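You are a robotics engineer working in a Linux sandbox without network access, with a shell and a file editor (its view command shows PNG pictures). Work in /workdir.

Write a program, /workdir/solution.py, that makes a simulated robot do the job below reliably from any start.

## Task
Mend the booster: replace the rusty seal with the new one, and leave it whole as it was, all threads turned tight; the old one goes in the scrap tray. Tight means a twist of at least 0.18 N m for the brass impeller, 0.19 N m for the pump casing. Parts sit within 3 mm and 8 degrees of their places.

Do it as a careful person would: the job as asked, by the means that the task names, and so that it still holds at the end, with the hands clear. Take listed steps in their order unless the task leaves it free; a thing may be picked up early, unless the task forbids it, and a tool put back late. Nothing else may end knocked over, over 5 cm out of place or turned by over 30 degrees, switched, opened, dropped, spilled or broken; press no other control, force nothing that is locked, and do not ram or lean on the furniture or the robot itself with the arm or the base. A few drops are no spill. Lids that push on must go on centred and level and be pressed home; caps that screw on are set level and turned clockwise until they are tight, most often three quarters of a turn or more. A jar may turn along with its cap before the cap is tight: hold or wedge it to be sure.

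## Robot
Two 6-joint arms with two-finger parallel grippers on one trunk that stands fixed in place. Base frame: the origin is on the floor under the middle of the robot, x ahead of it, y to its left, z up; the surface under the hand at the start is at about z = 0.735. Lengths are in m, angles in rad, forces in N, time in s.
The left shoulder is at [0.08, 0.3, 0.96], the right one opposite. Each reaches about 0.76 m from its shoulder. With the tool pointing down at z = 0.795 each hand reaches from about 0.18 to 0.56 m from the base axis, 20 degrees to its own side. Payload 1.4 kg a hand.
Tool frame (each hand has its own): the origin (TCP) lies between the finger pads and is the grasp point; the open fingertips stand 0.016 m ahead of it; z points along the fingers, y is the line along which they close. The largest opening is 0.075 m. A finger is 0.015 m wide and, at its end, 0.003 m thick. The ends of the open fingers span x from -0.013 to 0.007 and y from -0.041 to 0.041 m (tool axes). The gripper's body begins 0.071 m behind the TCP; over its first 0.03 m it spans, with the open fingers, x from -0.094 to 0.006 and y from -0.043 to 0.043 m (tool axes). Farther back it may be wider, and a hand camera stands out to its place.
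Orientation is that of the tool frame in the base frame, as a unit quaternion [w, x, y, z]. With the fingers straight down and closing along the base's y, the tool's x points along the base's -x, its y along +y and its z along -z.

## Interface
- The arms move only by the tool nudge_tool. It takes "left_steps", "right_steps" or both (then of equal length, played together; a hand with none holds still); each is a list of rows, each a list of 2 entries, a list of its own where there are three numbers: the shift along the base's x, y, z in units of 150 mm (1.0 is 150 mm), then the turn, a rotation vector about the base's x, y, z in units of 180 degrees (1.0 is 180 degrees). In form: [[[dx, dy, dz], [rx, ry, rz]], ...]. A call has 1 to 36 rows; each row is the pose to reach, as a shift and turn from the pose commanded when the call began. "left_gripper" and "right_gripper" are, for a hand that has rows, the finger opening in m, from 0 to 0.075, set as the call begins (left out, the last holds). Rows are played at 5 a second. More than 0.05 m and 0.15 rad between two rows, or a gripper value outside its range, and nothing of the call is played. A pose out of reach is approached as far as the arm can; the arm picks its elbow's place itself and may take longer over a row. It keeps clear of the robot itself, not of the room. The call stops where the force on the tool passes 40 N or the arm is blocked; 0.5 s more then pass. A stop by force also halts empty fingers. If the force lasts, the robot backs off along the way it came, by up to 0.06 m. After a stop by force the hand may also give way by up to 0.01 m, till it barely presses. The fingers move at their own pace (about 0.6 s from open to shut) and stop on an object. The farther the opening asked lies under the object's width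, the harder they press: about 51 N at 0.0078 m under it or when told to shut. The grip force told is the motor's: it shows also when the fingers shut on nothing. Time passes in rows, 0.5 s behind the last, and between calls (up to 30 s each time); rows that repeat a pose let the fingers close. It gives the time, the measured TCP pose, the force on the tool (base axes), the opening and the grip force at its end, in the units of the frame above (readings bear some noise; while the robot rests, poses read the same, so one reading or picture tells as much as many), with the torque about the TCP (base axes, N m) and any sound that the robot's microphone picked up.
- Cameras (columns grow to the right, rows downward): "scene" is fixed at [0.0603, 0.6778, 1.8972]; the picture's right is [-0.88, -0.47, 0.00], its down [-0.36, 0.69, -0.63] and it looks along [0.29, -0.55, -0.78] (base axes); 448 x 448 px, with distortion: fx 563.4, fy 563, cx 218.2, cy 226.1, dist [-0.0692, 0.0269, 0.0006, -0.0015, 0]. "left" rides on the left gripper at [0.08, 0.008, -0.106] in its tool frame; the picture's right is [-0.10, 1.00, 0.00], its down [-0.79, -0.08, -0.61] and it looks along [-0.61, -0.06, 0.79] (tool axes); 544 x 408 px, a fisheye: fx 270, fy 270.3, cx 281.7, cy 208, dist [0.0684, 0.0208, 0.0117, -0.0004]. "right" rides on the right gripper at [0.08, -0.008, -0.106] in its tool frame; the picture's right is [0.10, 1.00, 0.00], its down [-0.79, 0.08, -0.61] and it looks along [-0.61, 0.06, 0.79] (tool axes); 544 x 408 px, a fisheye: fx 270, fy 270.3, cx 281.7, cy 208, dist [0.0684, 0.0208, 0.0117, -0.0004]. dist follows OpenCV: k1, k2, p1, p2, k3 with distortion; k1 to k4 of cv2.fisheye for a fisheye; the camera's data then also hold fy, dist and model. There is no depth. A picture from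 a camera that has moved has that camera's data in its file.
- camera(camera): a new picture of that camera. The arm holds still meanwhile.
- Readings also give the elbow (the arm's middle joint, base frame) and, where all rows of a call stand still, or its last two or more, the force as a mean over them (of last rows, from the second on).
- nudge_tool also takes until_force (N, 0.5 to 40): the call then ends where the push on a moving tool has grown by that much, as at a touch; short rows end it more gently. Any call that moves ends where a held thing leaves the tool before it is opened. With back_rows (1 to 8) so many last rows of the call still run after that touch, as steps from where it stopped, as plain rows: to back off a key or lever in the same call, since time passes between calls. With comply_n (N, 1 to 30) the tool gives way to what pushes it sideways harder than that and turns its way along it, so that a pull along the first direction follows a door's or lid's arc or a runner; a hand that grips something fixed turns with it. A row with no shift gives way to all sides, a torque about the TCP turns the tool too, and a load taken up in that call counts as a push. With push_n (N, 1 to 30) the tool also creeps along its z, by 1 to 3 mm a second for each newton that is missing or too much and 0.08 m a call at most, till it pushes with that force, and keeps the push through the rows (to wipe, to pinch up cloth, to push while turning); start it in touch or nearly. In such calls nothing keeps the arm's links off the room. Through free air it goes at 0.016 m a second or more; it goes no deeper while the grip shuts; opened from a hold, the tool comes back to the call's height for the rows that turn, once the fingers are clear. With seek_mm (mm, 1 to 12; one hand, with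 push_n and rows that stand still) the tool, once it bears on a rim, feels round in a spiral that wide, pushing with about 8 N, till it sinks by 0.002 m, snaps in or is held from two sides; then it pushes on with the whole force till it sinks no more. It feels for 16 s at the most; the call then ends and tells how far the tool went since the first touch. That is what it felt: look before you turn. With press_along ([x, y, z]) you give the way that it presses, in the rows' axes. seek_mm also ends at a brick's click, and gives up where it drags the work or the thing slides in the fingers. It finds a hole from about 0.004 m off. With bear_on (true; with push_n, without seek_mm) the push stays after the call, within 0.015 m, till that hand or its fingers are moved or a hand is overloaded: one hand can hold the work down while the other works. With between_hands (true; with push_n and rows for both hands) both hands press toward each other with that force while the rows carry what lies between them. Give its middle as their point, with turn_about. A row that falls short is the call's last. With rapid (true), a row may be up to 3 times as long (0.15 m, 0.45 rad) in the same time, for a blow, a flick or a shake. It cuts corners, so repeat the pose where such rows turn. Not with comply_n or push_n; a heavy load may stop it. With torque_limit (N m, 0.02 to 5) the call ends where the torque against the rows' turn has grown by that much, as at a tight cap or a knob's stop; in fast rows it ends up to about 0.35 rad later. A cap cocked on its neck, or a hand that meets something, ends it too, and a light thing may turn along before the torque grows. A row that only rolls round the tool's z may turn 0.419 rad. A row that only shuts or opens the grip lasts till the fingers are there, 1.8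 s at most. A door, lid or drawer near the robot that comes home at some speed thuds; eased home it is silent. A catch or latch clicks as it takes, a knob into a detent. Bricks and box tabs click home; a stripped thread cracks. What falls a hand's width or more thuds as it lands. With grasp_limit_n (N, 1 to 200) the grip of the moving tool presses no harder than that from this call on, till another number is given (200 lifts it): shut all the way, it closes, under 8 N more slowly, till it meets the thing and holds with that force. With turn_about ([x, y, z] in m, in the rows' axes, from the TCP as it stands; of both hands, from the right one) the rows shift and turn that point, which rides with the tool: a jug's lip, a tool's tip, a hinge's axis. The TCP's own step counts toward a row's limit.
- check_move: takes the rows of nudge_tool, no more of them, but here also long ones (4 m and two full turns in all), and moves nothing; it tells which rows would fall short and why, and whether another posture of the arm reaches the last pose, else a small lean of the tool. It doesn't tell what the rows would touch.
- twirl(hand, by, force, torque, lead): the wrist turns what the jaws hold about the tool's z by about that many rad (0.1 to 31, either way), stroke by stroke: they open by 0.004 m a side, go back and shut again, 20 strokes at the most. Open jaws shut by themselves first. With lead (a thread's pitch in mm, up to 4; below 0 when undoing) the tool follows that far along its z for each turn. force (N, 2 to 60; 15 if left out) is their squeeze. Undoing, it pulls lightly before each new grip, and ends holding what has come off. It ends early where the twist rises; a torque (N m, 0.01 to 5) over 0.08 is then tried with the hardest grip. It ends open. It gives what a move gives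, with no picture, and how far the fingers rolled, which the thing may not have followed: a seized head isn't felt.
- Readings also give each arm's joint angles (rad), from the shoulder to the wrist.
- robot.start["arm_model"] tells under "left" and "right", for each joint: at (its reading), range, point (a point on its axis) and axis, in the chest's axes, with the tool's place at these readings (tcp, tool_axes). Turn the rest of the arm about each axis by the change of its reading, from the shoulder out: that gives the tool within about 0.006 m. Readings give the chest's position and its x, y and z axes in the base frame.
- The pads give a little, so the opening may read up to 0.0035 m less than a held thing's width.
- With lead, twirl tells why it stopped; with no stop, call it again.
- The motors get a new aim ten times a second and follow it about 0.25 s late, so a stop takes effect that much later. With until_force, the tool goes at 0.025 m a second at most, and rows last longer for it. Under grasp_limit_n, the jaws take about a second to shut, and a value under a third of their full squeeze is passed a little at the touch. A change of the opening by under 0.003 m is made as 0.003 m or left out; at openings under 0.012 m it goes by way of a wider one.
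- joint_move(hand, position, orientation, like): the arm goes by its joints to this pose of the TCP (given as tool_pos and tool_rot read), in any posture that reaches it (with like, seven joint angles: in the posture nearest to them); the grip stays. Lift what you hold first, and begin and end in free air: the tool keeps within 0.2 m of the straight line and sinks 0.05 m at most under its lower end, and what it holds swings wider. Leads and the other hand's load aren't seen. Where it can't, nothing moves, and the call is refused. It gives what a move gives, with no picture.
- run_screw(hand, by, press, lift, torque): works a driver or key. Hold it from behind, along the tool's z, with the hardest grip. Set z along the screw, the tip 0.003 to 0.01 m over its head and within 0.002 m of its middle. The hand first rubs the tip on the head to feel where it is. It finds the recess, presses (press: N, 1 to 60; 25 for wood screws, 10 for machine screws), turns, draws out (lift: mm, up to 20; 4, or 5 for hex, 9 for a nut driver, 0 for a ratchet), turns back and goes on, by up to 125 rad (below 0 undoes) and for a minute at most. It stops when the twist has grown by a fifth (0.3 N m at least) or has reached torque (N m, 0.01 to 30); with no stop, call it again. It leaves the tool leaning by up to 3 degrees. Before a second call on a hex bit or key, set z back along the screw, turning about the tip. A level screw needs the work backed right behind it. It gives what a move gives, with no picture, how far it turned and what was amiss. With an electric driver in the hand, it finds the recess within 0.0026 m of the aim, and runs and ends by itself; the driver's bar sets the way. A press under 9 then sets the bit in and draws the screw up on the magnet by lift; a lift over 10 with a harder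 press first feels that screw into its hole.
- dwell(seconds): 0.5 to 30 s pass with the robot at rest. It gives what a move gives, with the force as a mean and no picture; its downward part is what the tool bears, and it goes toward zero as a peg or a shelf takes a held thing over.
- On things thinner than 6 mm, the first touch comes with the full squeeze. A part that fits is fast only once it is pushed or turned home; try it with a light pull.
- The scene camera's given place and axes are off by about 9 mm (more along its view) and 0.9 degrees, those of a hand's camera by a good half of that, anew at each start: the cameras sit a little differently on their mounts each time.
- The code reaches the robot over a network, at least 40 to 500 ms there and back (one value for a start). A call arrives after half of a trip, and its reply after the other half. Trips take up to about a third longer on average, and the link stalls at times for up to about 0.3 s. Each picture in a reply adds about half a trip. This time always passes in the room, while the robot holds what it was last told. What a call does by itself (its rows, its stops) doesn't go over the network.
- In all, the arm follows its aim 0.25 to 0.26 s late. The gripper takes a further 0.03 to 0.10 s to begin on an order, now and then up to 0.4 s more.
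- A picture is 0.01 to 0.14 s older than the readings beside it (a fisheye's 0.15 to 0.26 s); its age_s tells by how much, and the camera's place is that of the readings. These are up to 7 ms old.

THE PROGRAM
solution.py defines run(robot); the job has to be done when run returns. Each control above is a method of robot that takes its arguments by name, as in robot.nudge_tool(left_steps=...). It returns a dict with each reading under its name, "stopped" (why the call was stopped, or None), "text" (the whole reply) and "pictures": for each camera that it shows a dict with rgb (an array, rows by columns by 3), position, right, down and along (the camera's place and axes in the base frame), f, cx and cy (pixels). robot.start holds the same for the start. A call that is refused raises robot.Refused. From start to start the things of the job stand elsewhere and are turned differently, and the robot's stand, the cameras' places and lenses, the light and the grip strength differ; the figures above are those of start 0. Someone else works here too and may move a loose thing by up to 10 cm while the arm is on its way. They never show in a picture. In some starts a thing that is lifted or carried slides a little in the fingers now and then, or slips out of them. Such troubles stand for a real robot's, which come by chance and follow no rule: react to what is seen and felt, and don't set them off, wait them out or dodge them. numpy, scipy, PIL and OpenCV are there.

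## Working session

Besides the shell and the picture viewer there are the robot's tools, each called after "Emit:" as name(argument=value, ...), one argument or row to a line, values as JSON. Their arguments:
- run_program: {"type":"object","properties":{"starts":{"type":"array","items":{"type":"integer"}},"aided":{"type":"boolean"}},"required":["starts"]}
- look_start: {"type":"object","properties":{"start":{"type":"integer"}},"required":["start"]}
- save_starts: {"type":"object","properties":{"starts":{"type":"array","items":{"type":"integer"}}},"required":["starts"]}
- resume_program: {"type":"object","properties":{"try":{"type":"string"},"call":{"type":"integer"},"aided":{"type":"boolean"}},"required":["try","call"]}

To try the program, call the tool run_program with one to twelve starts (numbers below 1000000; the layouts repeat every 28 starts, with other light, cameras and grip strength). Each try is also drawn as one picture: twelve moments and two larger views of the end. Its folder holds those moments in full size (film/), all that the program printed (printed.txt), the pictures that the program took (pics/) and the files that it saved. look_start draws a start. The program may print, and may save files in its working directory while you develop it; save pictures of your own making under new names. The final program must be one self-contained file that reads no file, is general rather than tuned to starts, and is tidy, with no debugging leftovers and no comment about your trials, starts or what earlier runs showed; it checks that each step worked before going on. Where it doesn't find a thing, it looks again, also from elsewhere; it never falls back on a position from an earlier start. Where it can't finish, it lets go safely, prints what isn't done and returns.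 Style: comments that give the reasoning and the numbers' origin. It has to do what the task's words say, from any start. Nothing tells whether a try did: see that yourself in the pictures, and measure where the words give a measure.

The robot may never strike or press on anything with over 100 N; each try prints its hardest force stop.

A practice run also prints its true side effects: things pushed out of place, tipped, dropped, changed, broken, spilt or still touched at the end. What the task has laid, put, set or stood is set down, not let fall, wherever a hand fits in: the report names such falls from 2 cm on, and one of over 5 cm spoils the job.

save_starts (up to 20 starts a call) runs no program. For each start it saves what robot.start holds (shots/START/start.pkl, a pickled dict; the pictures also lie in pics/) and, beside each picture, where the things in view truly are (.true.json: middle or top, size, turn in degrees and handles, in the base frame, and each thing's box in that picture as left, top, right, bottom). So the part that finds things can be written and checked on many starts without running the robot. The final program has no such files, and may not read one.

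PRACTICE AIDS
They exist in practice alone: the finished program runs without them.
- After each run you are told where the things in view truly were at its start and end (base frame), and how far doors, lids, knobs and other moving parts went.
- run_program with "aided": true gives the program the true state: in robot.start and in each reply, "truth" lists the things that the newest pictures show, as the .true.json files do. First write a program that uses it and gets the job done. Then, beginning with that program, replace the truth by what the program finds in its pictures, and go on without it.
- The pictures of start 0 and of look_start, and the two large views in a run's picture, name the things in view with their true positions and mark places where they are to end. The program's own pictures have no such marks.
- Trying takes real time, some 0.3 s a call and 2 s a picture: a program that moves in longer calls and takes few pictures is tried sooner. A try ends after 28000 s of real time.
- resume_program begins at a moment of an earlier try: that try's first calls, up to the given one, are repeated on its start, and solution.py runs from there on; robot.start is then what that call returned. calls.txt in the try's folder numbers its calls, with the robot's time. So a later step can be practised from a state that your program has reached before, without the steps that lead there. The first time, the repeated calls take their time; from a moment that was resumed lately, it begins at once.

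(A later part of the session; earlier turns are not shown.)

```bash
cd /workdir; sed -n 1260,1620p solution.py
```

```text
        if part.handled:
            places = self.on_axis(COLLAR_Z + 0.008) + grid([0.032, 0.032, 0.016], 0.004)
            found += [(self.fit_on_axis(picture, part), 0.1)]
            found += [(self.fit_fallen(picture, part, place, 0.016), -0.05)
                      for place in self.likely_places(picture, part, places, 2)]
        bare = picture.hidden.copy()
        hide_cylinders(picture, [thing for thing in self.pump_cylinders() if thing[3] > MOTOR_Z] + FIXTURES[1:]
                       + self.loose_cylinders(but=part))
        places = self.on_ground(grid([*BOARD_HALF, 0], part.radius / 5))
        found += [(self.fit_about(picture, part, part.resting(place, turn)), 0.1)
                  for turn in [UPRIGHT] + [OVERTURNED] * (part.handled and not part.reversible)
                  for place in self.likely_places(picture, part, places, 4, [turn])]
        if part.handled:
            # The search ends short of the leaflet, whose pictures show the same parts.
            places = self.on_ground(grid([0.22, 0.44, 0], max(part.radius / 4, 0.004)) - [0.04, 0, 0])
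            found += [(self.fit_fallen(picture, part, place, 0.008), -0.15 * (place[2] == TABLE_Z))
                      for place in self.likely_places(picture, part, places, 4)]
        picture.hidden = bare
        found = [(inv(picture.frame) @ fit.frame, fit, odds) for fit, odds in found if fit]
        return [entry for entry in found if not self.within_pump(apply(entry[0], part.middle))]

    def believe(self, picture, part, frame):
        """Take it that the part lies so; a rim that is level to within 4 mm means that it stands on one end."""
        if part.reversible and frame[2, 2] < 0:
            frame = part.reverse(frame)
        level, upright = slant(frame) * part.radius < 0.004, frame[2, 2] > 0
        part.on_pump = (level and upright and np.linalg.norm((frame - self.pump)[:2, 3]) < 0.003
                        and frame[2, 3] < part.seat + 0.034)
        part.frame = None if part.on_pump else frame
        if level and part.bottom(frame) < MOTOR_Z:
            # The ground that it stands on tells its distance better than its size does.
            middle = apply(frame, part.middle)
            ray, rise = middle - inv(picture.frame)[:3, 3], self.on_ground(middle)[2] + part.height / 2 - middle[2]
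            middle += ray * rise / ray[2] * (abs(rise) < 0.006)
            part.frame = part.resting(middle - part.middle, UPRIGHT if upright else OVERTURNED)
            if part is self.casing and upright:
                part.frame = self.see_hexagon(picture, part.frame)

    def follow(self, picture, part):
        """Bring a loose part's place up to date; it is forgotten if the part isn't there."""
        fit, part.frame = self.fit_about(picture, part, part.frame), None
        if fit:
            self.believe(picture, part, inv(picture.frame) @ fit.frame)

    def see_tray(self, picture):
        places = BOARD_Z * UP + grid([*BOARD_HALF, 0], 0.004)
        scores = colour_scores(picture, picture.frame @ shifted(np.eye(4), places), TRAY_PROBES)
        if scores.max() > 0.75:
            self.tray = places[scores > scores.max() - 0.06].mean(0)
        return scores.max() > 0.75

    def views(self, arms, near, height):
        """Pictures from more and more places, those nearest to `near` first."""
        spots = [(arm, np.array([x, y * arm.side])) for arm in arms
                 for x, y in ((-0.07, 0.2), (-0.14, 0.1), (0.0, 0.3), (-0.02, 0.0))]
        for arm, spot in sorted(spots, key=lambda entry: np.linalg.norm(entry[1] - near[:2])
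                                + 0.1 * (entry[0] is not self.active)):
            point = np.r_[spot, max(0.96, self.travel_height(arm) + height)]
            for tilt in (0.1, 0.25, 0.4, 0.55):
                view = grasp_pose(point, arm.radial(point), tilt)
                if arm.reaches(view):
                    self.travel(arm, view)
                    yield self.look(arm)
                    break

    def find_tray(self, arms):
        if not any(self.see_tray(picture) for picture in self.views(arms, np.array([0, -0.25]), 0)):
            raise Trouble("the tray is nowhere to be seen")

    def find_part(self, part, *at_hand):
        """Look round for a part. What only looks like it seldom does so from two sides, so a second view decides."""
        pictures, found, best = [], [], (0,)
        near = self.active.tool[:3, 3] if self.active else 0 * UP
        for picture in chain(at_hand, self.views(self.arms, near, part.height)):
            pictures.append(picture)
            found += [(frame, odds, []) for frame, _, odds in self.sightings(picture, part)]
            for frame, odds, qualities in found:
                qualities += [part.fit(other, other.frame @ frame, [0.002] * 3 + [0.03, 0.03, 0.1]).quality
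                              for other in pictures[len(qualities):]]
                if len(qualities) > 1 and np.sort(qualities)[-2] + odds > best[0]:
                    best = np.sort(qualities)[-2] + odds, pictures[np.argmax(qualities)], frame
            if best[0] > max(0.96 - 0.04 * len(pictures), 0.81):
                return self.believe(best[1], part, best[2])
        part.handled = True
        raise Trouble(f"the {part.name} is nowhere to be seen")

    # ------------------------------------------------------------ planning and moving

    def park(self, arm):
        point = np.array([0.34, 0.36 * arm.side, 0.98]) + arm.shift
        self.active = arm
        self.travel(arm, grasp_pose(point, 0, 0.2))
        self.active = None

    def travel(self, arm, target, grip=None):
        """Up, across over everything, and down to a pose of the tool; one arm works at a time."""
        if self.active not in (arm, None):
            self.park(self.active)
        self.active = arm
        start = arm.aim
        turning = np.linalg.norm((target - start)[2, :3]) > 0.3
        high = self.travel_height(arm, turning)
        if np.linalg.norm((target - start)[:2, 3]) < 0.02 and not turning:
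            return arm.go(target, grip=grip)
        # Friction and the load keep a rising hand up to 6 mm under its aim.
        rise = high + 0.005 - apply(start, PADS)[2]
        if rise > 0.003:
            arm.go(raised(start, rise), step=0.015)
        arm.go(raised(target, max(high + 0.005 - apply(target, PADS)[2], 0)), target, grip=grip)

    def turning_room(self, arm, tilt):
        """The headings between which the hand can turn about the pump's axis, up to 66 degrees each way."""
        radial, ends = arm.radial(self.on_axis(0)), []
        if not arm.reaches(*(grasp_pose(self.on_axis(z), radial, tilt) for z in (0.865, 0.975))):
            return radial, radial
        for way in (-1, 1):
            swing = 1.15
            while swing > 0 and not arm.reaches(*(grasp_pose(self.on_axis(z), radial + way * swing, tilt)
                                                  for z in (0.865, 0.93))):
                swing -= 0.05
            ends.append(radial + way * swing)
        return tuple(ends)

    def choose_worker(self):
        """The arm nearer to the pump does the turning, at the tilt that gives it the longest strokes."""
        place = self.pump[:2, 3]
        self.worker = min(self.arms, key=lambda arm: np.linalg.norm(arm.shoulder[:2] - place) + 0.02 * arm.side)
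        rooms = {tilt: self.turning_room(self.worker, tilt) for tilt in TILTS}
        self.tilt = max(rooms, key=lambda tilt: round(np.ptp(rooms[tilt]), 1))
        self.window = rooms[self.tilt]
        if np.ptp(self.window) < 1.15:
            raise Trouble("the pump is out of reach")

    def serves_pump(self, arm, part, tilt):
        """Whether the arm can bring a part to the pump, or take it from there, with its hand at this tilt."""
        if not 0.15 < tilt < 0.75 or (part.thread and arm is not self.worker):
            return False
        yaw = arm.radial(self.on_axis(0))
        heights = part.seat + part.grip_height, max([*part.ledges, SHAFT_Z]) + part.grip_height + 0.03
        return arm.reaches(*(grasp_pose(self.on_axis(z), yaw, tilt) for z in heights))

    def fitter(self, arm, part):
        """The arm that takes a part to where it belongs: this one, if it can."""
        if part is self.rusty:
            return self.left if self.tray[1] > 0 else self.right
        return arm if any(self.serves_pump(arm, part, tilt) for tilt in TILTS) else self.worker

    def by_wall(self, part, frame):
        """The casing is wider than the hand opens, so while it stands on its hexagon one finger goes inside it."""
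        return part is self.casing and lean(frame) > 3.0

    def grip_point(self, part, yaw=0.0):
        """Where the pads go on a loose part: a toppled one is held by its middle, the casing by its hexagon."""
        if self.by_wall(part, part.frame):
            return apply(part.frame, 0.01 * UP) + (part.radius - WALL / 2) * heading(yaw + np.pi / 2)
        height = part.grip_height if lean(part.frame) < 0.6 or part is self.casing else part.height / 2.2
        point = apply(part.frame, height * UP)
        return np.r_[point[:2], max(point[2], max(part.bottom(part.frame), TABLE_Z) + TIPS + 0.0005)]

    def grip_heading(self, part):
        """A heading at which the fingers fit a loose part well, and the step from one such heading to the next."""
        if part is self.casing and stands(part.frame):
            return yaw_of(part.frame), np.pi / 3
        return np.arctan2(part.frame[1, 2], part.frame[0, 2]), np.pi / 16

    def headings(self, arm, point, along=0.0, step=np.pi / 16):
        """The headings, whole steps from `along`, that the wrist allows at a point."""
        turns = wrap(along - arm.radial(point) + np.arange(0, 2 * np.pi - 0.01, step))
        return arm.radial(point) + turns[np.abs(turns) < 2.2]

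    def worth(self, arm, part, point, yaw, tilt, things):
        """The room round the hand, which counts up to 25 mm, less a little for a turned wrist."""
        room = clearance(grasp_pose(point, yaw, tilt), part.opening, things)
        return min(room, 0.025) + 2 * min(room, 0) - 0.008 * min(abs(yaw - arm.radial(point)), 1.4), room

    def can_stoop(self, arm, part, point, yaw, tilt):
        low, high = (grasp_pose([*point[:2], z], yaw, tilt) for z in (point[2], self.top() + part.grip_height + 0.015))
        return stays_off_board(low) and arm.reaches(raised(low, -0.005), high)

    def plan_pick(self, part):
        """The arm, heading and tilt for picking a part up; best are those that get it upright to the pump.

        After misses, chance has a growing say, so that other ways are tried.
        """
        things, options = self.obstacles(but=part), []
        for arm in self.arms:
            fits, serves = self.fitter(arm, part) is arm, cache(partial(self.serves_pump, arm, part))
            for yaw, tilt in product(self.headings(arm, self.grip_point(part), *self.grip_heading(part)),
                                     [*TILTS, 0.0, 0.75, -0.35] if slant(part.frame) < 0.01 else ALL_TILTS):
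                point = self.grip_point(part, yaw)
                # The pads square up a part that is 20 degrees askew.
                askew = abs(part.frame[:3, 2] @ heading(yaw + np.pi / 2))
                upright = tilt_of(part.hold(grasp_pose(point, yaw, tilt), part.frame))
                # An overturned part will go to the other hand, so it is gripped just as an upright one would be.
                if self.by_wall(part, part.frame) or (part is not self.casing and lean(part.frame) > 2.3):
                    upright = wrap(upright, np.pi)
                # Beyond these tilts the fingers' flanks meet the casing's shoulder.
                if askew > 0.35 or (part is self.casing and not -1.15 < upright < 1.65):
                    continue
                worth, room = self.worth(arm, part, point, yaw, tilt, things)
                delivers = fits and (part is self.rusty or serves(round(upright, 2)))
                worth += 0.015 * delivers + 0.003 * (arm is self.worker) - 0.1 * max(-arm.side * point[1], 0)
                worth -= 0.03 * askew + 0.01 * abs(wrap(upright - self.tilt)) + 0.08 * max(abs(upright) - 0.75, 0)
                options.append((worth + 0.003 * part.misses * self.chance.normal(), room, arm, yaw, tilt))
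        # The hand's balls are wider than the hand, and it is lowered gently.
        for _, room, arm, yaw, tilt in sorted(options, key=lambda option: -option[0]):
            if room > -0.01 and self.can_stoop(arm, part, self.grip_point(part, yaw), yaw, tilt):
                return arm, yaw, tilt
        part.frame = None
        raise Trouble(f"no hand gets at the {part.name}")

    def spot_costs(self, arm, places):
        """How ill places suit the held part.

        No part should pass over another, so the first to come off goes farthest, and the seals' ways stay free.
        """
        part, pump = arm.part, self.on_axis(0)
        due = 0.12 + 0.1 * (self.diffuser.on_pump + self.impeller.on_pump)
        costs = np.abs(np.linalg.norm((places - pump)[:, :2], axis=1) - due) - 0.3 * arm.side * places[:, 1]
        for x, y, radius, _ in self.loose_cylinders(but=part) + self.tray_cylinders()[:1]:
            costs += 2 * np.maximum(part.radius + radius - off_line(np.array([x, y]), pump, places), 0)
        for end in [self.tray] + ([] if self.new.frame is None else [self.new.frame[:3, 3]]):
            costs += 2 * np.maximum(part.radius + 0.025 - off_line(places, pump, end), 0)
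        # An arm that is stretched far feels a touch badly.
        stretch = [np.linalg.norm((places - user.shoulder)[:, :2], axis=1) for user in (arm, self.fitter(arm, part))]
        return costs + 2 * np.maximum(np.max(stretch, 0) - 0.42, 0)

    def plan_spot(self, arm):
        """A free place for the held part from which it can go to the pump, with the hand's heading and tilt there.

        The tilt is the one that stands the part most nearly upright.
        """
        part, things, upright = arm.part, self.obstacles(but=arm.part), tilt_of(arm.hold)
        fitter, best = self.fitter(arm, part), np.clip(upright, ALL_TILTS[0], ALL_TILTS[-1])
        places = BOARD_Z * UP + grid([0.1, 0.36, 0], 0.02)
        # An arm keeps to its own side of the pump, unless it passes the part to the other one.
        places = places[arm.side * places[:, 1] > (0 if fitter is arm else -0.15)]
        places = places[np.argsort(self.spot_costs(arm, places))]
        cylinders = np.array(things + self.avoided)
        gaps = (np.linalg.norm(places[:, None, :2] - cylinders[:, :2], axis=-1) - cylinders[:, 2]).min(1) - part.radius
        for tilt, wanted in product(best * np.array([1, 0.92, 0.8, 0.6, 0.3, 0]), (0.022, 0.012, 0.004)):
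            height = max(apply(arm.resting(0 * UP, 0, tilt) @ inv(arm.hold), PADS)[2], TIPS)
            if not stays_off_board(grasp_pose((BOARD_Z + height) * UP, 0, tilt)):
                continue
            for point in places[gaps > 2 * wanted][:60] + height * UP:
                options = sorted((self.worth(arm, part, point, yaw, tilt, things)[0], yaw)
                                 for yaw in self.headings(arm, point))
                yaw = next((yaw for worth, yaw in options[::-1]
                            if worth > wanted and self.can_stoop(arm, part, point, yaw, tilt)), None)
                if yaw is not None and self.leaves_room(part, point, wanted) and (
                        fitter is arm or self.gets_at(fitter, part, point, things)):
                    return point, yaw, tilt
        raise Trouble(f"there is no room on the board for the {part.name}")

    def gets_at(self, arm, part, point, things):
        return any(self.worth(arm, part, point, yaw, self.tilt, things)[1] > 0.004
                   and self.can_stoop(arm, part, point, yaw, self.tilt) for yaw in self.headings(arm, point))

    def leaves_room(self, part, point, wanted):
        """Whether the new seal, which is fetched first, can still be got at once the part stands at a point."""
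        seal = self.new
        if seal is part or seal.frame is None:
            return True
        grip = self.grip_point(seal)
        hand = grasp_pose(grip, (self.left if grip[1] > 0 else self.right).radial(grip), TILTS[0])
        return clearance(hand, seal.opening, [(*point[:2], part.radius, BOARD_Z + part.height)]) > wanted

    # ------------------------------------------------------------ handling parts

    def grip(self, arm, part, frame):
        """Shut the fingers on a part that lies so; a toppled one may be caught askew, or by its corners."""
        width = WALL if self.by_wall(part, frame) else part.width
        if not arm.shut(part.squeeze, width, 0.002 if stands(frame) else 0.008):
            return False
        arm.part, arm.hold = part, part.hold(arm.tool, frame)
        part.frame, part.handled, part.quality = None, True, np.inf
        return True

    def pick(self, part):
        """Take a loose part up. It is looked at last from just above, as it may be moved meanwhile."""
        arm, yaw, tilt = self.plan_pick(part)
        part.misses += 1
        planned, point = part.frame, self.grip_point(part, yaw)
        high, low = self.travel_height(arm) - point[2], apply(planned, part.hull)[:, 2].max() + 0.025 - point[2]
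        things = self.obstacles(but=part)
        while low < high and clearance(grasp_pose(point + low * UP, yaw, tilt), part.opening, things) < 0.008:
            low += 0.01
        # From high up, the camera of a hand that is tilted far would miss the part.
        for height, view in ((max(high, 0.06), np.clip(tilt, -0.2, 0.56)), (low, tilt)):
            self.travel(arm, grasp_pose(point + height * UP, yaw, view), part.opening)
            before = self.grip_heading(part)[0]
            self.follow(self.look(arm), part)
            if part.frame is None or not part.lies_alike(part.frame, planned):
                return None
            point = self.grip_point(part, yaw)
            if part is self.casing and stands(part.frame):
                yaw += wrap(yaw_of(part.frame) - yaw, np.pi / 3)
            elif abs(part.frame[2, 2]) < 0.9:
                yaw += wrap(self.grip_heading(part)[0] - before, np.pi)
        target = grasp_pose(point, yaw, tilt)
        arm.settle(raised(target, low), 0.0015)
        sure = stands(part.frame)
        if arm.lower(target, 0.007) or arm.tool[2, 3] - target[2, 3] < (0.003 if sure else 0.008):
            if self.grip(arm, part, part.frame) and (sure or self.comes_free(arm, 0.018)):
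                part.misses = 0
                return arm
            arm.let_go(part.opening)
        arm.go(raised(target, low + 0.01), step=0.01)
        return None

    def put_down(self, arm, place, yaw, tilt):
        """Set the held part on a level surface at `place`, let go and rise."""
        part = arm.part
        # The readings can be 2 cm off in a posture that is new, so the first look is taken above everything.
        for height in (self.top() + 0.015 - place[2], 0.03):
            self.travel(arm, raised(arm.resting(place, yaw, tilt), height) @ inv(arm.hold))
            self.look(arm)
        target = arm.resting(place, yaw, tilt)
        # A part that is gripped low hangs above the fingertips, which touch first.
        tips = apply(target @ inv(arm.hold), PADS)[2] - TIPS
        arm.lower(raised(target, max(place[2] - tips, 0) - 0.002), 0.005)
        if arm.load[2, 3] - target[2, 3] > 0.012:
            raise Trouble(f"something is in the way under the {part.name}")
        frame = flat_pose(*arm.load[:2, 3], yaw_of(arm.load), place[2]) if stands(target) else None
        self.release(arm)
        part.frame = frame

    def release(self, arm):
        rise = apply(arm.load, arm.part.hull)[:, 2].max() - apply(arm.tool, PADS)[2] + 0.035
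        arm.relax()
        arm.let_go(arm.part.opening)
        arm.go(raised(arm.tool, rise), step=0.01)

    def plan_meeting(self, giver, taker):
        """A pose of the held part in the air between the arms, its top toward the taker, and the taker's grasp on it.

        The two hands' fingers close crosswise, so that they pass each other.
        """
        for swing, roll, cross in product((0.3, 0, 0.6), np.arange(12) * np.pi / 6, (-1, 1)):
            turn = rot(UP * taker.side * (np.pi / 2 + swing)) @ rot([0, np.pi / 2, 0]) @ rot(UP * roll)
            frame = pose(np.array([0.36, 0, 1.02]) + giver.shift, turn)
            grasp = grasp_pose(giver.part.grip_height * UP, cross * np.pi / 2, 0)
            if all(arm.reaches(tool, tool @ pose(-0.08 * UP))
                   for arm, tool in ((giver, frame @ inv(giver.hold)), (taker, frame @ grasp))):
                return frame, grasp
        return None, None

    def hand_over(self, giver):
        """Turn an overturned part the right way up by passing it to the other hand, which steers by its camera."""
        part, taker = giver.part, self.left if giver is self.right else self.right
        frame, grasp = self.plan_meeting(giver, taker)
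        if frame is None:
            return giver
        self.travel(giver, frame @ inv(giver.hold))
        try:
            for distance, doubt in ((0.08, 0.03), (0.04, 0.009)):
                taker.go(taker.steer(gap(frame @ raised(grasp, distance), taker.tool)), grip=part.opening)
                camera = taker.tool @ taker.mount
                fit = part.find(taker.picture(), inv(camera) @ shifted(frame, grid([doubt] * 3, doubt / 12)),
                                [0.004] * 3 + [0.06, 0.06, 0.001])
                if not fit:
```

```bash
cd /workdir; sed -n 1620,1980p solution.py
```

```text
                if not fit:
                    raise Trouble(f"the {taker.name} hand doesn't see the {part.name} in the other one")
                frame = camera @ fit.frame
            taker.go(taker.steer(gap(frame @ grasp, taker.tool)), step=0.008)
            if not self.grip(taker, part, frame):
                raise Trouble(f"the {taker.name} hand misses the {part.name}")
            giver, taker = taker, giver
        finally:
            taker.let_go(part.opening)
            taker.go(taker.aim @ pose(-0.08 * UP), step=0.01)
            self.park(taker)
            self.park(giver)
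            self.active = giver
        return giver

    def set_aside(self, arm):
        # A hand can tilt by 50 degrees, and from another 45 a part falls onto its foot.
        if abs(tilt_of(arm.hold)) > 1.7:
            arm = self.hand_over(arm)
        part, (point, yaw, tilt) = arm.part, self.plan_spot(arm)
        # Should this go wrong, the next try takes another place.
        self.avoided.append((*point[:2], 0.02, BOARD_Z))
        self.put_down(arm, np.r_[point[:2], BOARD_Z], yaw, tilt)
        self.avoided.pop()
        if part.frame is None:
            self.find_part(part)

    def scrap(self, arm):
        """Set the held seal down in the tray, which is looked at last from right above; False if out of reach."""
        for _ in range(5):
            planned = self.tray
            tilts = [np.clip(tilt_of(arm.hold), 0, 0.7), 0.45, 0.7, 0.15]
            for tilt, turn in product(tilts, (0, 0.3, -0.3, 0.6, -0.6)):
                yaw = arm.radial(planned) + turn
                low, high = (grasp_pose([*planned[:2], TRAY_Z + height], yaw, tilt) for height in (0.015, 0.15))
                if arm.reaches(low, high):
                    break
            else:
                return False
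            self.travel(arm, high)
            if not self.see_tray(self.look(arm)):
                self.find_tray([arm])
            elif np.linalg.norm(self.tray - planned) < 0.012:
                self.put_down(arm, np.r_[self.tray[:2], TRAY_Z], yaw, tilt)
                return True
        raise Trouble("the tray doesn't stay in its place")

    # ------------------------------------------------------------ at the pump

    def hover(self, arm, part, yaw, tilt):
        """Look at the pump from just above the part that is on top."""
        self.travel(arm, grasp_pose(self.on_axis(self.top() + 0.03), yaw, tilt), part.opening)
        return self.look(arm)

    def height_on_pump(self, picture, part):
        """The height at which the part's underside is seen on the pump's axis, or None."""
        fit = self.fit_on_axis(picture, part)
        return fit and (inv(picture.frame) @ fit.frame)[2, 3]

    def grip_on_pump(self, arm, part, z, yaw, tilt):
        """With the open hand about the part or just above it, grip it; its underside is at height z."""
        for _ in range(3):
            target = grasp_pose(self.on_axis(z + part.grip_height), yaw, tilt)
            if arm.tool[2, 3] - target[2, 3] > 0.008:
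                arm.settle(raised(target, arm.tool[2, 3] - target[2, 3]), 0.0015)
                arm.lower(target, 0.008)
            arm.settle(target, 0.0013)
            if self.grip(arm, part, pose(self.on_axis(z))):
                return
            arm.let_go(part.opening)
            arm.go(raised(target, 0.03), step=0.01)
            picture = self.look(arm)
            if part is self.casing:
                yaw += wrap(yaw_of(self.see_hexagon(picture, pose(self.on_axis(z)))) - yaw, np.pi / 3)
        part.on_pump, part.handled = False, True
        raise Trouble(f"the {part.name} can't be gripped on the pump")

    def swing(self, arm, angle, step, **options):
        """Turn the held part about the pump's axis, following its thread; tells of any stop."""
        part, start, before = arm.part, arm.aim, yaw_of(arm.tool)
        count = int(abs(angle) / step) + 1
        stop = arm.play([about(self.on_axis(0), UP * share, UP * part.lead * share) @ start
                         for share in np.arange(1, count + 1) * angle / count], **options)
        part.undone += wrap(yaw_of(arm.tool) - before)
        return stop

    def regrip(self, arm, toward):
        """Open, swing back toward one end of the window, and grip again; the casing by two flats."""
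        part, yaw = arm.part, yaw_of(arm.tool)
        arm.relax()
        arm.let_go(part.opening)
        back = toward - yaw
        if part is self.casing:
            back = np.fix(back / (np.pi / 3) + 0.04 * np.sign(back)) * np.pi / 3
        arm.go(*(grasp_pose(self.on_axis(part.level() + part.grip_height + 0.003), yaw + back * share, self.tilt)
                 for share in np.linspace(0, 1, int(abs(back) / 0.1) + 2)))
        self.look(arm)
        self.grip_on_pump(arm, part, part.level(), yaw + back, self.tilt)

    def comes_free(self, arm, pull=0.012):
        """Pull with a few newtons; a part that stays on its thread is let down again."""
        start = arm.tool
        arm.go(raised(start, pull), step=0.003)
        if arm.tool[2, 3] - start[2, 3] > 0.003:
            arm.part.on_pump, arm.part.undone = False, arm.part.thread
            return True
        arm.go(start, step=0.006)
        return False

    def unscrew(self, part):
        arm, (first, last) = self.worker, self.window
        # Views from across the window teach the joints' offsets, on which the strokes' roundness depends.
        for yaw in (last, (first + last) / 2, first) if part is self.casing else (first,):
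            picture = self.hover(arm, part, yaw, self.tilt)
        if part is self.casing:
            yaw += (yaw_of(self.see_hexagon(picture, pose(self.on_axis(part.level())))) - yaw) % (np.pi / 3)
            self.hover(arm, part, yaw, self.tilt)
        # A part that has been handled before may come free at any time.
        due = -np.inf if part.handled else part.thread - 1.0
        self.grip_on_pump(arm, part, part.level(), yaw, self.tilt)
        if part.undone > due and self.comes_free(arm):
            return arm
        for _ in range(int(part.thread) + 8):
            # The first degrees of a thread can bind against the way back; a light pull or a turn forward frees them.
            binds = self.swing(arm, last - yaw_of(arm.tool), 0.1, torque_limit=1.0)
            if binds:
                arm.relax()
            if (binds or part.undone > due) and self.comes_free(arm):
                return arm
            if binds:
                self.regrip(arm, last)
                self.swing(arm, -0.6, 0.04, torque_limit=0.3)
            self.regrip(arm, first)
        raise Trouble(f"the {part.name} doesn't come off its thread")

    def pull_off(self, part):
        """Grip a part that only sits on the pump. The old seal goes best with the hand on the tray's side."""
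        arms = sorted(self.arms, key=lambda arm: arm is not self.fitter(self.worker, part))
        for arm, tilt in product(arms, (self.tilt, *TILTS)):
            if self.serves_pump(arm, part, tilt):
                yaw = arm.radial(self.on_axis(0))
                self.hover(arm, part, yaw, tilt)
                z = self.height_on_pump(self.hover(arm, part, yaw, tilt), part)
                proud = part.handled and z and z > part.seat + 0.004
                self.grip_on_pump(arm, part, z if proud else part.seat, yaw, tilt)
                return arm
        raise Trouble(f"the {part.name} is out of reach")

    def lift_out(self, arm):
        """Draw the held part up along the axis, turning the hand back to where the arm reaches highest."""
        part = arm.part
        part.on_pump = False
        start, back = arm.load, arm.radial(self.on_axis(0)) - yaw_of(arm.load)
        rise = self.top() + 0.015 - start[2, 3]
        way = [flat_pose(*self.on_axis(0)[:2], yaw_of(start) + back * max(2 * share - 1, 0), start[2, 3] + rise * share)
               for share in np.linspace(0.1, 1, 10)]
        arm.go(*(frame @ inv(arm.hold) for frame in way), step=0.004)
        self.look(arm)
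        if arm.load[2, 3] < self.top() - 0.002:
            raise Trouble(f"the {part.name} hasn't come off")

    def check_hold(self, arm):
        """A part that has slid or swung far in the fingers is better set down and gripped anew."""
        part = arm.part
        pads = apply(inv(arm.hold), PADS)
        serves = any(self.serves_pump(arm, part, tilt_of(arm.hold) + slack) for slack in (0, 0.05, -0.05))
        if not serves or arm.width > part.width + 0.003 or abs(pads[2] - max(part.grip_height, TIPS)) > 0.009:
            raise Trouble(f"the {part.name} doesn't stay as it is gripped")

    def insert(self, arm):
        """Lower the held part along the pump's axis until it rests on its seat or on the start of its thread."""
        part, yaw = arm.part, arm.radial(self.on_axis(0))
        part.undone = part.thread

        def centred(z, tap=(0, 0)):
            # On average the pictures put a held part 0.6 mm too far from the camera.
            return flat_pose(*self.on_axis(0)[:2], yaw, z) @ flat_pose(*np.add(tap, (0.6, 0)) * 0.001)

        self.travel(arm, centred(max(self.top(), part.ledges[0]) + 0.013) @ inv(arm.hold))
        self.look(arm)
        self.check_hold(arm)
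        arm.settle(centred(max(self.top(), part.ledges[0]) + 0.011), 0.0007)
        for ledge in part.ledges:
            for tap in TAPS:
                arm.lower(centred(ledge + 0.006, tap), 0.003)
                self.look(arm)
                if arm.lower(centred(ledge - 0.004, tap), 0.002, 0.0006):
                    break
                self.look(arm, strained=True)
                if arm.load[2, 3] < ledge - 0.0025:
                    break
                arm.go(centred(ledge + 0.014, tap) @ inv(arm.hold), step=0.005)
                self.check_hold(arm)
            else:
                raise Trouble(f"the {part.name} doesn't go on")
        arm.lower(centred(part.level() - 0.004), 0.003, guided=True)
        # Within the collar a part's lower edge is hidden, so there the hand's height has to tell.
        self.look(arm, strained=True, weigh_load=bool(part.thread))
        if arm.load[2, 3] > part.level() + 0.004:
            raise Trouble(f"the {part.name} doesn't go home")
        part.on_pump = True

    def tighten(self, arm):
        """Turn on by single degrees until the twist is enough; False if the part just turns along."""
        start = yaw_of(arm.tool)
        for _ in range(30):
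            lag = wrap(yaw_of(arm.tool) - yaw_of(arm.aim))
            if arm.twist > TIGHT and lag > 0.05:
                return True
            if yaw_of(arm.tool) < self.window[0] - 0.04 or (start - yaw_of(arm.tool) > 0.1 and lag < 0.03):
                break
            self.swing(arm, -0.022, 0.011)
        return False

    def stroke(self, arm):
        """Turn clockwise to the window's end; tells whether the part got tight on the way."""
        for _ in range(12):
            left = yaw_of(arm.tool) - self.window[0]
            if left < 0.06:
                break
            # A stop comes a third of a second late, so the last 50 degrees are turned slowly.
            free = arm.part.undone - 0.9
            angle, step = (min(left, free), 0.07) if free > 0.1 else (min(left, 0.6), 0.02)
            stop = self.swing(arm, -angle, step, torque_limit=0.3)
            if (stop or wrap(yaw_of(arm.tool) - yaw_of(arm.aim)) > 0.05) and self.tighten(arm):
                return True
        return False

    def screw_on(self, arm):
        part = arm.part
        # The flat impeller may lie askew in the fingers; let go on its shaft, it settles level.
        if part is self.impeller:
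            self.regrip(arm, self.window[1])
        for count in range(int(part.thread) + 8):
            if self.stroke(arm):
                if part.undone > 2.5:
                    raise Trouble(f"the {part.name} jams on its thread")
                part.undone = 0.0
                return
            if count == 0 and self.comes_free(arm):
                raise Trouble(f"the {part.name} doesn't take its thread")
            self.regrip(arm, self.window[1])
        raise Trouble(f"the {part.name} doesn't get tight")

    # ------------------------------------------------------------ the steps

    def fetch(self, part):
        """Get a part into a hand, from wherever it is."""
        for _ in range(6):
            if part.frame is None and not part.on_pump:
                self.find_part(part)
            if part.on_pump:
                arm = self.unscrew(part) if part.thread else self.pull_off(part)
                self.lift_out(arm)
                return arm
            arm = self.pick(part)
            if arm:
                return arm
        raise Trouble(f"the {part.name} can't be gripped")

    def take_off(self, part):
        if part is self.rusty and part.frame is None and not part.on_pump:
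            self.find_part(part)
            if part.frame is not None and self.on_ground(apply(part.frame, part.middle))[2] == TRAY_Z:
                return
        arm = self.fetch(part)
        if part is not self.rusty:
            self.set_aside(arm)
        elif not self.scrap(arm):
            raise Trouble("the tray is out of reach")

    def put_on(self, part):
        arm = self.fetch(part)
        self.check_hold(arm)
        self.insert(arm)
        if part.thread:
            self.screw_on(arm)
        self.release(arm)
        z = self.height_on_pump(self.look(arm), part)
        if z and z > part.seat + 0.005:
            raise Trouble(f"the {part.name} stands proud of its seat")

    def withdraw(self, part):
        """Leave what was under way so that the hand ends empty and above everything."""
        arm = self.active
        if arm is None:
            return
        arm.relax()
        if arm.part and np.linalg.norm(arm.load[:3, 3] - self.on_axis(part.level())) < 0.008:
            part.on_pump = not self.comes_free(arm)
        if part.on_pump or not arm.part:
            arm.let_go(max(part.opening, arm.width))
        # A part that is lost may lie on top of the pump.
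        rise = self.travel_height(arm) + (0 if arm.part else 0.03) - apply(arm.tool, PADS)[2]
        arm.go(raised(arm.tool, max(rise, 0.01)), step=0.008)
        self.look(arm)
        if arm.part:
            self.set_aside(arm)

    def attempt(self, step, part):
        """Do a step; after any trouble, draw back, see how things lie, and begin it anew."""
        failure = None
        for _ in range(8):
            try:
                if failure:
                    self.withdraw(part)
                return step(part)
            except Trouble as trouble:
                failure = trouble
        raise failure

    def survey(self):
        self.see_tray(self.get_bearings(self.right))
        self.park(self.right)
        picture = self.get_bearings(self.left)
        self.active = self.left
        self.find_part(self.new, picture)
        if self.tray is None:
            self.find_tray(self.arms)
        self.choose_worker()

    def give_up(self, part):
        """Leave a step for good. A part for which no place is found is set down on whatever is under it."""
        for _ in range(3):
            with suppress(Trouble):
                return self.withdraw(part)
        with suppress(Trouble):
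            arm = self.active
            if arm.part:
                arm.lower(raised(arm.load, TABLE_Z - part.bottom(arm.load)), 0.005)
                self.release(arm)


def run(robot):
    job = Job(robot)
    steps = {f"take off the {part.name}": (job.take_off, part) for part in (job.casing, job.diffuser, job.impeller)}
    steps["scrap the rusty seal"] = job.take_off, job.rusty
    steps |= {f"fit the {part.name}": (job.put_on, part) for part in (job.new, job.impeller, job.diffuser, job.casing)}
    try:
        job.survey()
        for name, (step, part) in list(steps.items()):
            try:
                job.attempt(step, part)
                del steps[name]
            except Trouble as trouble:
                job.give_up(part)
                # Once the old seal is out, the pump can be mended wherever that seal has got to.
                if part is not job.rusty or part.on_pump:
                    raise
                print(f"Left out: {trouble}.")
    except Trouble as trouble:
        print(f"Stopped: {trouble}.")
    with suppress(Trouble):
        if job.active:
            job.park(job.active)
    print(f"Not done: {'; '.join(steps)}." if steps else "The seal is replaced and both threads are tight.")
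```

```bash
cd /workdir; cp solution.py dev/old/final_v2.py; md5sum solution.py; python3 -m pyflakes solution.py 2>&1 | head
```

```text
b3b4fa6951d6c44d148bd6d56ec80c03  solution.py
python3.13: No module named pyflakes
```

Emit:
run_program(
  starts=[208,209,210,211,212,213,214,215,216,217,218,219],
)

```text
start 208: the program ran to its end; ended at 1185 s after 620 calls; force stops 0; side effects: none; picture: runs/040_start208/film.png
truly, at the start (base frame, m): new seal middle [0.352, 0.26, 0.757], turned -166.0 degrees; pump casing middle [0.482, 0.1, 0.876], turned -90.0 degrees; scrap tray top [0.552, -0.155, 0.751], turned -90.0 degrees; booster pump body middle [0.489, 0.1, 0.808], turned -90.0 degrees; scrap tray middle [0.552, -0.155, 0.759], turned -90.0 degrees; seal repair kit board middle [0.482, 0.1, 0.757], turned -90.0 degrees
truly, at the end (base frame, m): pump casing middle [0.482, 0.1, 0.876], turned -56.0 degrees; rusty seal middle [0.558, -0.149, 0.761], turned -127.0 degrees; scrap tray top [0.552, -0.155, 0.751], turned -90.0 degrees; booster pump body middle [0.489, 0.1, 0.808], turned -90.0 degrees; seal repair kit board middle [0.482, 0.1, 0.757], turned -90.0 degrees; scrap tray middle [0.552, -0.155, 0.759], turned -90.0 degrees
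The seal is replaced and both threads are tight.

start 209: the program ran to its end; ended at 1167 s after 603 calls; force stops 0; side effects: none; picture: runs/040_start209/film.png
truly, at the start (base frame, m): new seal middle [0.285, 0.133, 0.757], turned -79.0 degrees; pump casing middle [0.432, 0.0, 0.876], turned -90.0 degrees; scrap tray top [0.502, -0.255, 0.751], turned -90.0 degrees; scrap tray middle [0.502, -0.255, 0.759], turned -90.0 degrees; booster pump body middle [0.439, 0.0, 0.808], turned -90.0 degrees; seal repair kit board middle [0.432, 0.0, 0.757], turned -90.0 degrees; seal repair leaflet middle [0.772, -0.087, 0.868], turned -88.0 degrees
truly, at the end (base frame, m): new seal middle [0.433, 0.0, 0.849], turned -74.0 degrees; white diffuser middle [0.432, 0.0, 0.863], turned -92.0 degrees; brass impeller middle [0.432, 0.0, 0.866], turned -77.0 degrees; pump casing middle [0.432, 0.0, 0.876], turned -50.0 degrees; rusty seal middle [0.511, -0.251, 0.761], turned -125.0 degrees; scrap tray top [0.502, -0.255, 0.751], turned -90.0 degrees; scrap tray middle [0.502, -0.255, 0.759], turned -90.0 degrees; booster pump body middle [0.439, 0.0, 0.808], turned -90.0 degrees; seal repair kit board middle [0.432, 0.0, 0.757], turned -90.0 degrees
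The seal is replaced and both threads are tight.

start 210: the program ran to its end; ended at 1196 s after 602 calls; force stops 0; side effects: none; picture: runs/040_start210/film.png
truly, at the start (base frame, m): new seal middle [0.347, 0.164, 0.757], turned -87.0 degrees; pump casing middle [0.382, -0.05, 0.876], turned -90.0 degrees; scrap tray top [0.452, -0.305, 0.751], turned -90.0 degrees; scrap tray middle [0.452, -0.305, 0.759], turned -90.0 degrees; booster pump body middle [0.389, -0.05, 0.808], turned -90.0 degrees; seal repair kit board middle [0.382, -0.05, 0.757], turned -90.0 degrees; seal repair leaflet middle [0.76, -0.045, 0.868], turned -110.0 degrees
truly, at the end (base frame, m): new seal middle [0.382, -0.05, 0.849], turned -123.0 degrees; white diffuser middle [0.382, -0.049, 0.863], turned -101.0 degrees; brass impeller middle [0.382, -0.05, 0.866], turned -94.0 degrees; pump casing middle [0.382, -0.05, 0.876], turned -53.0 degrees; rusty seal middle [0.457, -0.305, 0.761], turned -128.0 degrees; scrap tray top [0.452, -0.305, 0.751], turned -90.0 degrees; scrap tray middle [0.452, -0.305, 0.759], turned -90.0 degrees; booster pump body middle [0.389, -0.05, 0.808], turned -90.0 degrees; seal repair kit board middle [0.382, -0.05, 0.757], turned -90.0 degrees
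The seal is replaced and both threads are tight.

start 211: the program ran to its end; ended at 1117 s after 588 calls; force stops 0; side effects: none; picture: runs/040_start211/film.png
truly, at the start (base frame, m): new seal middle [0.484, 0.262, 0.757], turned 22.0 degrees; pump casing middle [0.482, 0.05, 0.876], turned -90.0 degrees; scrap tray middle [0.552, -0.205, 0.759], turned -90.0 degrees; booster pump body middle [0.489, 0.05, 0.808], turned -90.0 degrees; seal repair kit board middle [0.482, 0.05, 0.757], turned -90.0 degrees
truly, at the end (base frame, m): pump casing middle [0.482, 0.05, 0.876], turned -62.0 degrees; rusty seal middle [0.557, -0.201, 0.761], turned -123.0 degrees; scrap tray top [0.552, -0.205, 0.751], turned -90.0 degrees; scrap tray middle [0.552, -0.205, 0.759], turned -90.0 degrees; booster pump body middle [0.489, 0.05, 0.808], turned -90.0 degrees; seal repair kit board middle [0.482, 0.05, 0.757], turned -90.0 degrees
The seal is replaced and both threads are tight.

start 212: the program ran to its end; ended at 1197 s after 591 calls; force stops 0; side effects: none; picture: runs/040_start212/film.png
truly, at the start (base frame, m): new seal middle [0.362, 0.213, 0.757], turned 86.0 degrees; brass impeller middle [0.382, 0.05, 0.866], turned -90.0 degrees; pump casing middle [0.382, 0.05, 0.876], turned -90.0 degrees; scrap tray top [0.452, -0.205, 0.751], turned -90.0 degrees; scrap tray middle [0.452, -0.205, 0.759], turned -90.0 degrees; booster pump body middle [0.389, 0.05, 0.808], turned -90.0 degrees; seal repair kit board middle [0.382, 0.05, 0.757], turned -90.0 degrees; seal repair leaflet middle [0.759, 0.127, 0.868], turned -77.0 degrees
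truly, at the end (base frame, m): brass impeller middle [0.382, 0.05, 0.866], turned -82.0 degrees; pump casing middle [0.382, 0.05, 0.876], turned -67.0 degrees; rusty seal middle [0.455, -0.204, 0.761], turned -123.0 degrees; scrap tray top [0.452, -0.205, 0.751], turned -90.0 degrees; scrap tray middle [0.452, -0.205, 0.759], turned -90.0 degrees; booster pump body middle [0.389, 0.05, 0.808], turned -90.0 degrees; seal repair kit board middle [0.382, 0.05, 0.757], turned -90.0 degrees
The seal is replaced and both threads are tight.

start 213: the program ran to its end; ended at 1248 s after 587 calls; force stops 0; side effects: none; picture: runs/040_start213/film.png
truly, at the start (base frame, m): new seal middle [0.374, 0.175, 0.757], turned 66.0 degrees; white diffuser middle [0.382, 0.05, 0.863], turned -90.0 degrees; pump casing middle [0.382, 0.05, 0.876], turned -90.0 degrees; scrap tray top [0.452, -0.205, 0.751], turned -90.0 degrees; scrap tray middle [0.452, -0.205, 0.759], turned -90.0 degrees; booster pump body middle [0.389, 0.05, 0.808], turned -90.0 degrees; seal repair kit board middle [0.382, 0.05, 0.757], turned -90.0 degrees; seal repair leaflet middle [0.712, 0.067, 0.868], turned -77.0 degrees
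truly, at the end (base frame, m): white diffuser middle [0.383, 0.049, 0.863], turned -90.0 degrees; pump casing middle [0.382, 0.05, 0.876], turned -67.0 degrees; rusty seal middle [0.46, -0.2, 0.761], turned -124.0 degrees; scrap tray top [0.452, -0.205, 0.751], turned -90.0 degrees; scrap tray middle [0.452, -0.205, 0.759], turned -90.0 degrees; booster pump body middle [0.389, 0.05, 0.808], turned -90.0 degrees; seal repair kit board middle [0.382, 0.05, 0.757], turned -90.0 degrees
The seal is replaced and both threads are tight.

start 214: the program ran to its end; ended at 1200 s after 634 calls; force stops 0; side effects: none; picture: runs/040_start214/film.png
truly, at the start (base frame, m): new seal middle [0.269, 0.076, 0.757], turned -30.0 degrees; pump casing middle [0.382, 0.05, 0.876], turned -90.0 degrees; scrap tray top [0.452, -0.205, 0.751], turned -90.0 degrees; scrap tray middle [0.452, -0.205, 0.759], turned -90.0 degrees; booster pump body middle [0.389, 0.05, 0.808], turned -90.0 degrees; seal repair kit board middle [0.382, 0.05, 0.757], turned -90.0 degrees; seal repair leaflet middle [0.746, 0.02, 0.868], turned -91.0 degrees
truly, at the end (base frame, m): pump casing middle [0.382, 0.05, 0.876], turned 52.0 degrees; rusty seal middle [0.462, -0.2, 0.761], turned -123.0 degrees; scrap tray top [0.452, -0.205, 0.751], turned -90.0 degrees; scrap tray middle [0.452, -0.205, 0.759], turned -90.0 degrees; booster pump body middle [0.389, 0.05, 0.808], turned -90.0 degrees; seal repair kit board middle [0.382, 0.05, 0.757], turned -90.0 degrees
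The seal is replaced and both threads are tight.

start 215: the program ran to its end; ended at 1157 s after 606 calls; force stops 0; side effects: none; picture: runs/040_start215/film.png
truly, at the start (base frame, m): new seal middle [0.44, 0.15, 0.757], turned -112.0 degrees; white diffuser middle [0.432, -0.05, 0.863], turned -90.0 degrees; brass impeller middle [0.432, -0.05, 0.866], turned -90.0 degrees; pump casing middle [0.432, -0.05, 0.876], turned -90.0 degrees; scrap tray top [0.502, -0.305, 0.751], turned -90.0 degrees; scrap tray middle [0.502, -0.305, 0.759], turned -90.0 degrees; booster pump body middle [0.439, -0.05, 0.808], turned -90.0 degrees; seal repair kit board middle [0.432, -0.05, 0.757], turned -90.0 degrees
truly, at the end (base frame, m): new seal middle [0.432, -0.05, 0.849], turned -134.0 degrees; white diffuser middle [0.433, -0.05, 0.863], turned -90.0 degrees; brass impeller middle [0.432, -0.05, 0.866], turned -72.0 degrees; pump casing middle [0.432, -0.05, 0.876], turned -57.0 degrees; rusty seal middle [0.505, -0.305, 0.761], turned -124.0 degrees; scrap tray top [0.502, -0.305, 0.751], turned -90.0 degrees; scrap tray middle [0.502, -0.305, 0.759], turned -90.0 degrees; booster pump body middle [0.439, -0.05, 0.808], turned -90.0 degrees; seal repair kit board middle [0.432, -0.05, 0.757], turned -90.0 degrees
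The seal is replaced and both threads are tight.

start 216: the program ran to its end; ended at 1361 s after 607 calls; force stops 0; side effects: none; picture: runs/040_start216/film.png
truly, at the start (base frame, m): new seal middle [0.291, 0.296, 0.757], turned 128.0 degrees; pump casing middle [0.382, 0.05, 0.876], turned -90.0 degrees; scrap tray top [0.452, -0.205, 0.751], turned -90.0 degrees; scrap tray middle [0.452, -0.205, 0.759], turned -90.0 degrees; booster pump body middle [0.389, 0.05, 0.808], turned -90.0 degrees; seal repair kit board middle [0.382, 0.05, 0.757], turned -90.0 degrees; seal repair leaflet middle [0.671, 0.043, 0.868], turned -88.0 degrees
truly, at the end (base frame, m): pump casing middle [0.382, 0.05, 0.876], turned -69.0 degrees; rusty seal middle [0.458, -0.202, 0.761], turned -124.0 degrees; scrap tray top [0.452, -0.205, 0.751], turned -90.0 degrees; scrap tray middle [0.452, -0.205, 0.759], turned -90.0 degrees; booster pump body middle [0.389, 0.05, 0.808], turned -90.0 degrees; seal repair kit board middle [0.382, 0.05, 0.757], turned -90.0 degrees
The seal is replaced and both threads are tight.

start 217: the program ran to its end; ended at 1210 s after 614 calls; force stops 0; side effects: none; picture: runs/040_start217/film.png
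truly, at the start (base frame, m): new seal middle [0.232, 0.133, 0.757], turned 78.0 degrees; pump casing middle [0.382, -0.05, 0.876], turned -90.0 degrees; scrap tray top [0.452, -0.305, 0.751], turned -90.0 degrees; scrap tray middle [0.452, -0.305, 0.759], turned -90.0 degrees; booster pump body middle [0.389, -0.05, 0.808], turned -90.0 degrees; seal repair kit board middle [0.382, -0.05, 0.757], turned -90.0 degrees
truly, at the end (base frame, m): new seal middle [0.382, -0.05, 0.849], turned 83.0 degrees; white diffuser middle [0.383, -0.05, 0.863], turned -68.0 degrees; brass impeller middle [0.382, -0.05, 0.866], turned -100.0 degrees; pump casing middle [0.382, -0.05, 0.876], turned -52.0 degrees; rusty seal middle [0.452, -0.304, 0.761], turned -127.0 degrees; scrap tray top [0.452, -0.305, 0.751], turned -90.0 degrees; scrap tray middle [0.452, -0.305, 0.759], turned -90.0 degrees; booster pump body middle [0.389, -0.05, 0.808], turned -90.0 degrees; seal repair kit board middle [0.382, -0.05, 0.757], turned -90.0 degrees
The seal is replaced and both threads are tight.

start 218: the program ran to its end; ended at 1190 s after 586 calls; force stops 0; side effects: none; picture: runs/040_start218/film.png
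truly, at the start (base frame, m): new seal middle [0.386, 0.194, 0.757], turned -134.0 degrees; pump casing middle [0.432, 0.0, 0.876], turned -90.0 degrees; scrap tray top [0.502, -0.255, 0.751], turned -90.0 degrees; scrap tray middle [0.502, -0.255, 0.759], turned -90.0 degrees; booster pump body middle [0.439, 0.0, 0.808], turned -90.0 degrees; seal repair kit board middle [0.432, 0.0, 0.757], turned -90.0 degrees
truly, at the end (base frame, m): new seal middle [0.432, 0.0, 0.849], turned 154.0 degrees; white diffuser middle [0.432, 0.001, 0.863], turned -92.0 degrees; brass impeller middle [0.432, 0.0, 0.866], turned -113.0 degrees; pump casing middle [0.432, 0.0, 0.876], turned -50.0 degrees; rusty seal middle [0.505, -0.253, 0.761], turned -124.0 degrees; scrap tray top [0.502, -0.255, 0.751], turned -90.0 degrees; scrap tray middle [0.502, -0.255, 0.759], turned -90.0 degrees; booster pump body middle [0.439, 0.0, 0.808], turned -90.0 degrees; seal repair kit board middle [0.432, 0.0, 0.757], turned -90.0 degrees
The seal is replaced and both threads are tight.

start 219: the program ran to its end; ended at 1471 s after 713 calls; force stops 0; side effects: none; picture: runs/040_start219/film.png
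truly, at the start (base frame, m): new seal middle [0.381, 0.281, 0.757], turned -124.0 degrees; pump casing middle [0.382, 0.1, 0.876], turned -90.0 degrees; scrap tray top [0.452, -0.155, 0.751], turned -90.0 degrees; scrap tray middle [0.452, -0.155, 0.759], turned -90.0 degrees; booster pump body middle [0.389, 0.1, 0.808], turned -90.0 degrees; seal repair kit board middle [0.382, 0.1, 0.757], turned -90.0 degrees; seal repair leaflet middle [0.731, 0.032, 0.868], turned -103.0 degrees
truly, at the end (base frame, m): pump casing middle [0.382, 0.1, 0.876], turned -2.0 degrees; rusty seal middle [0.455, -0.156, 0.761], turned -120.0 degrees; scrap tray top [0.452, -0.155, 0.751], turned -90.0 degrees; booster pump body middle [0.389, 0.1, 0.808], turned -90.0 degrees; scrap tray middle [0.452, -0.155, 0.759], turned -90.0 degrees; seal repair kit board middle [0.382, 0.1, 0.757], turned -90.0 degrees
The seal is replaced and both threads are tight.
```

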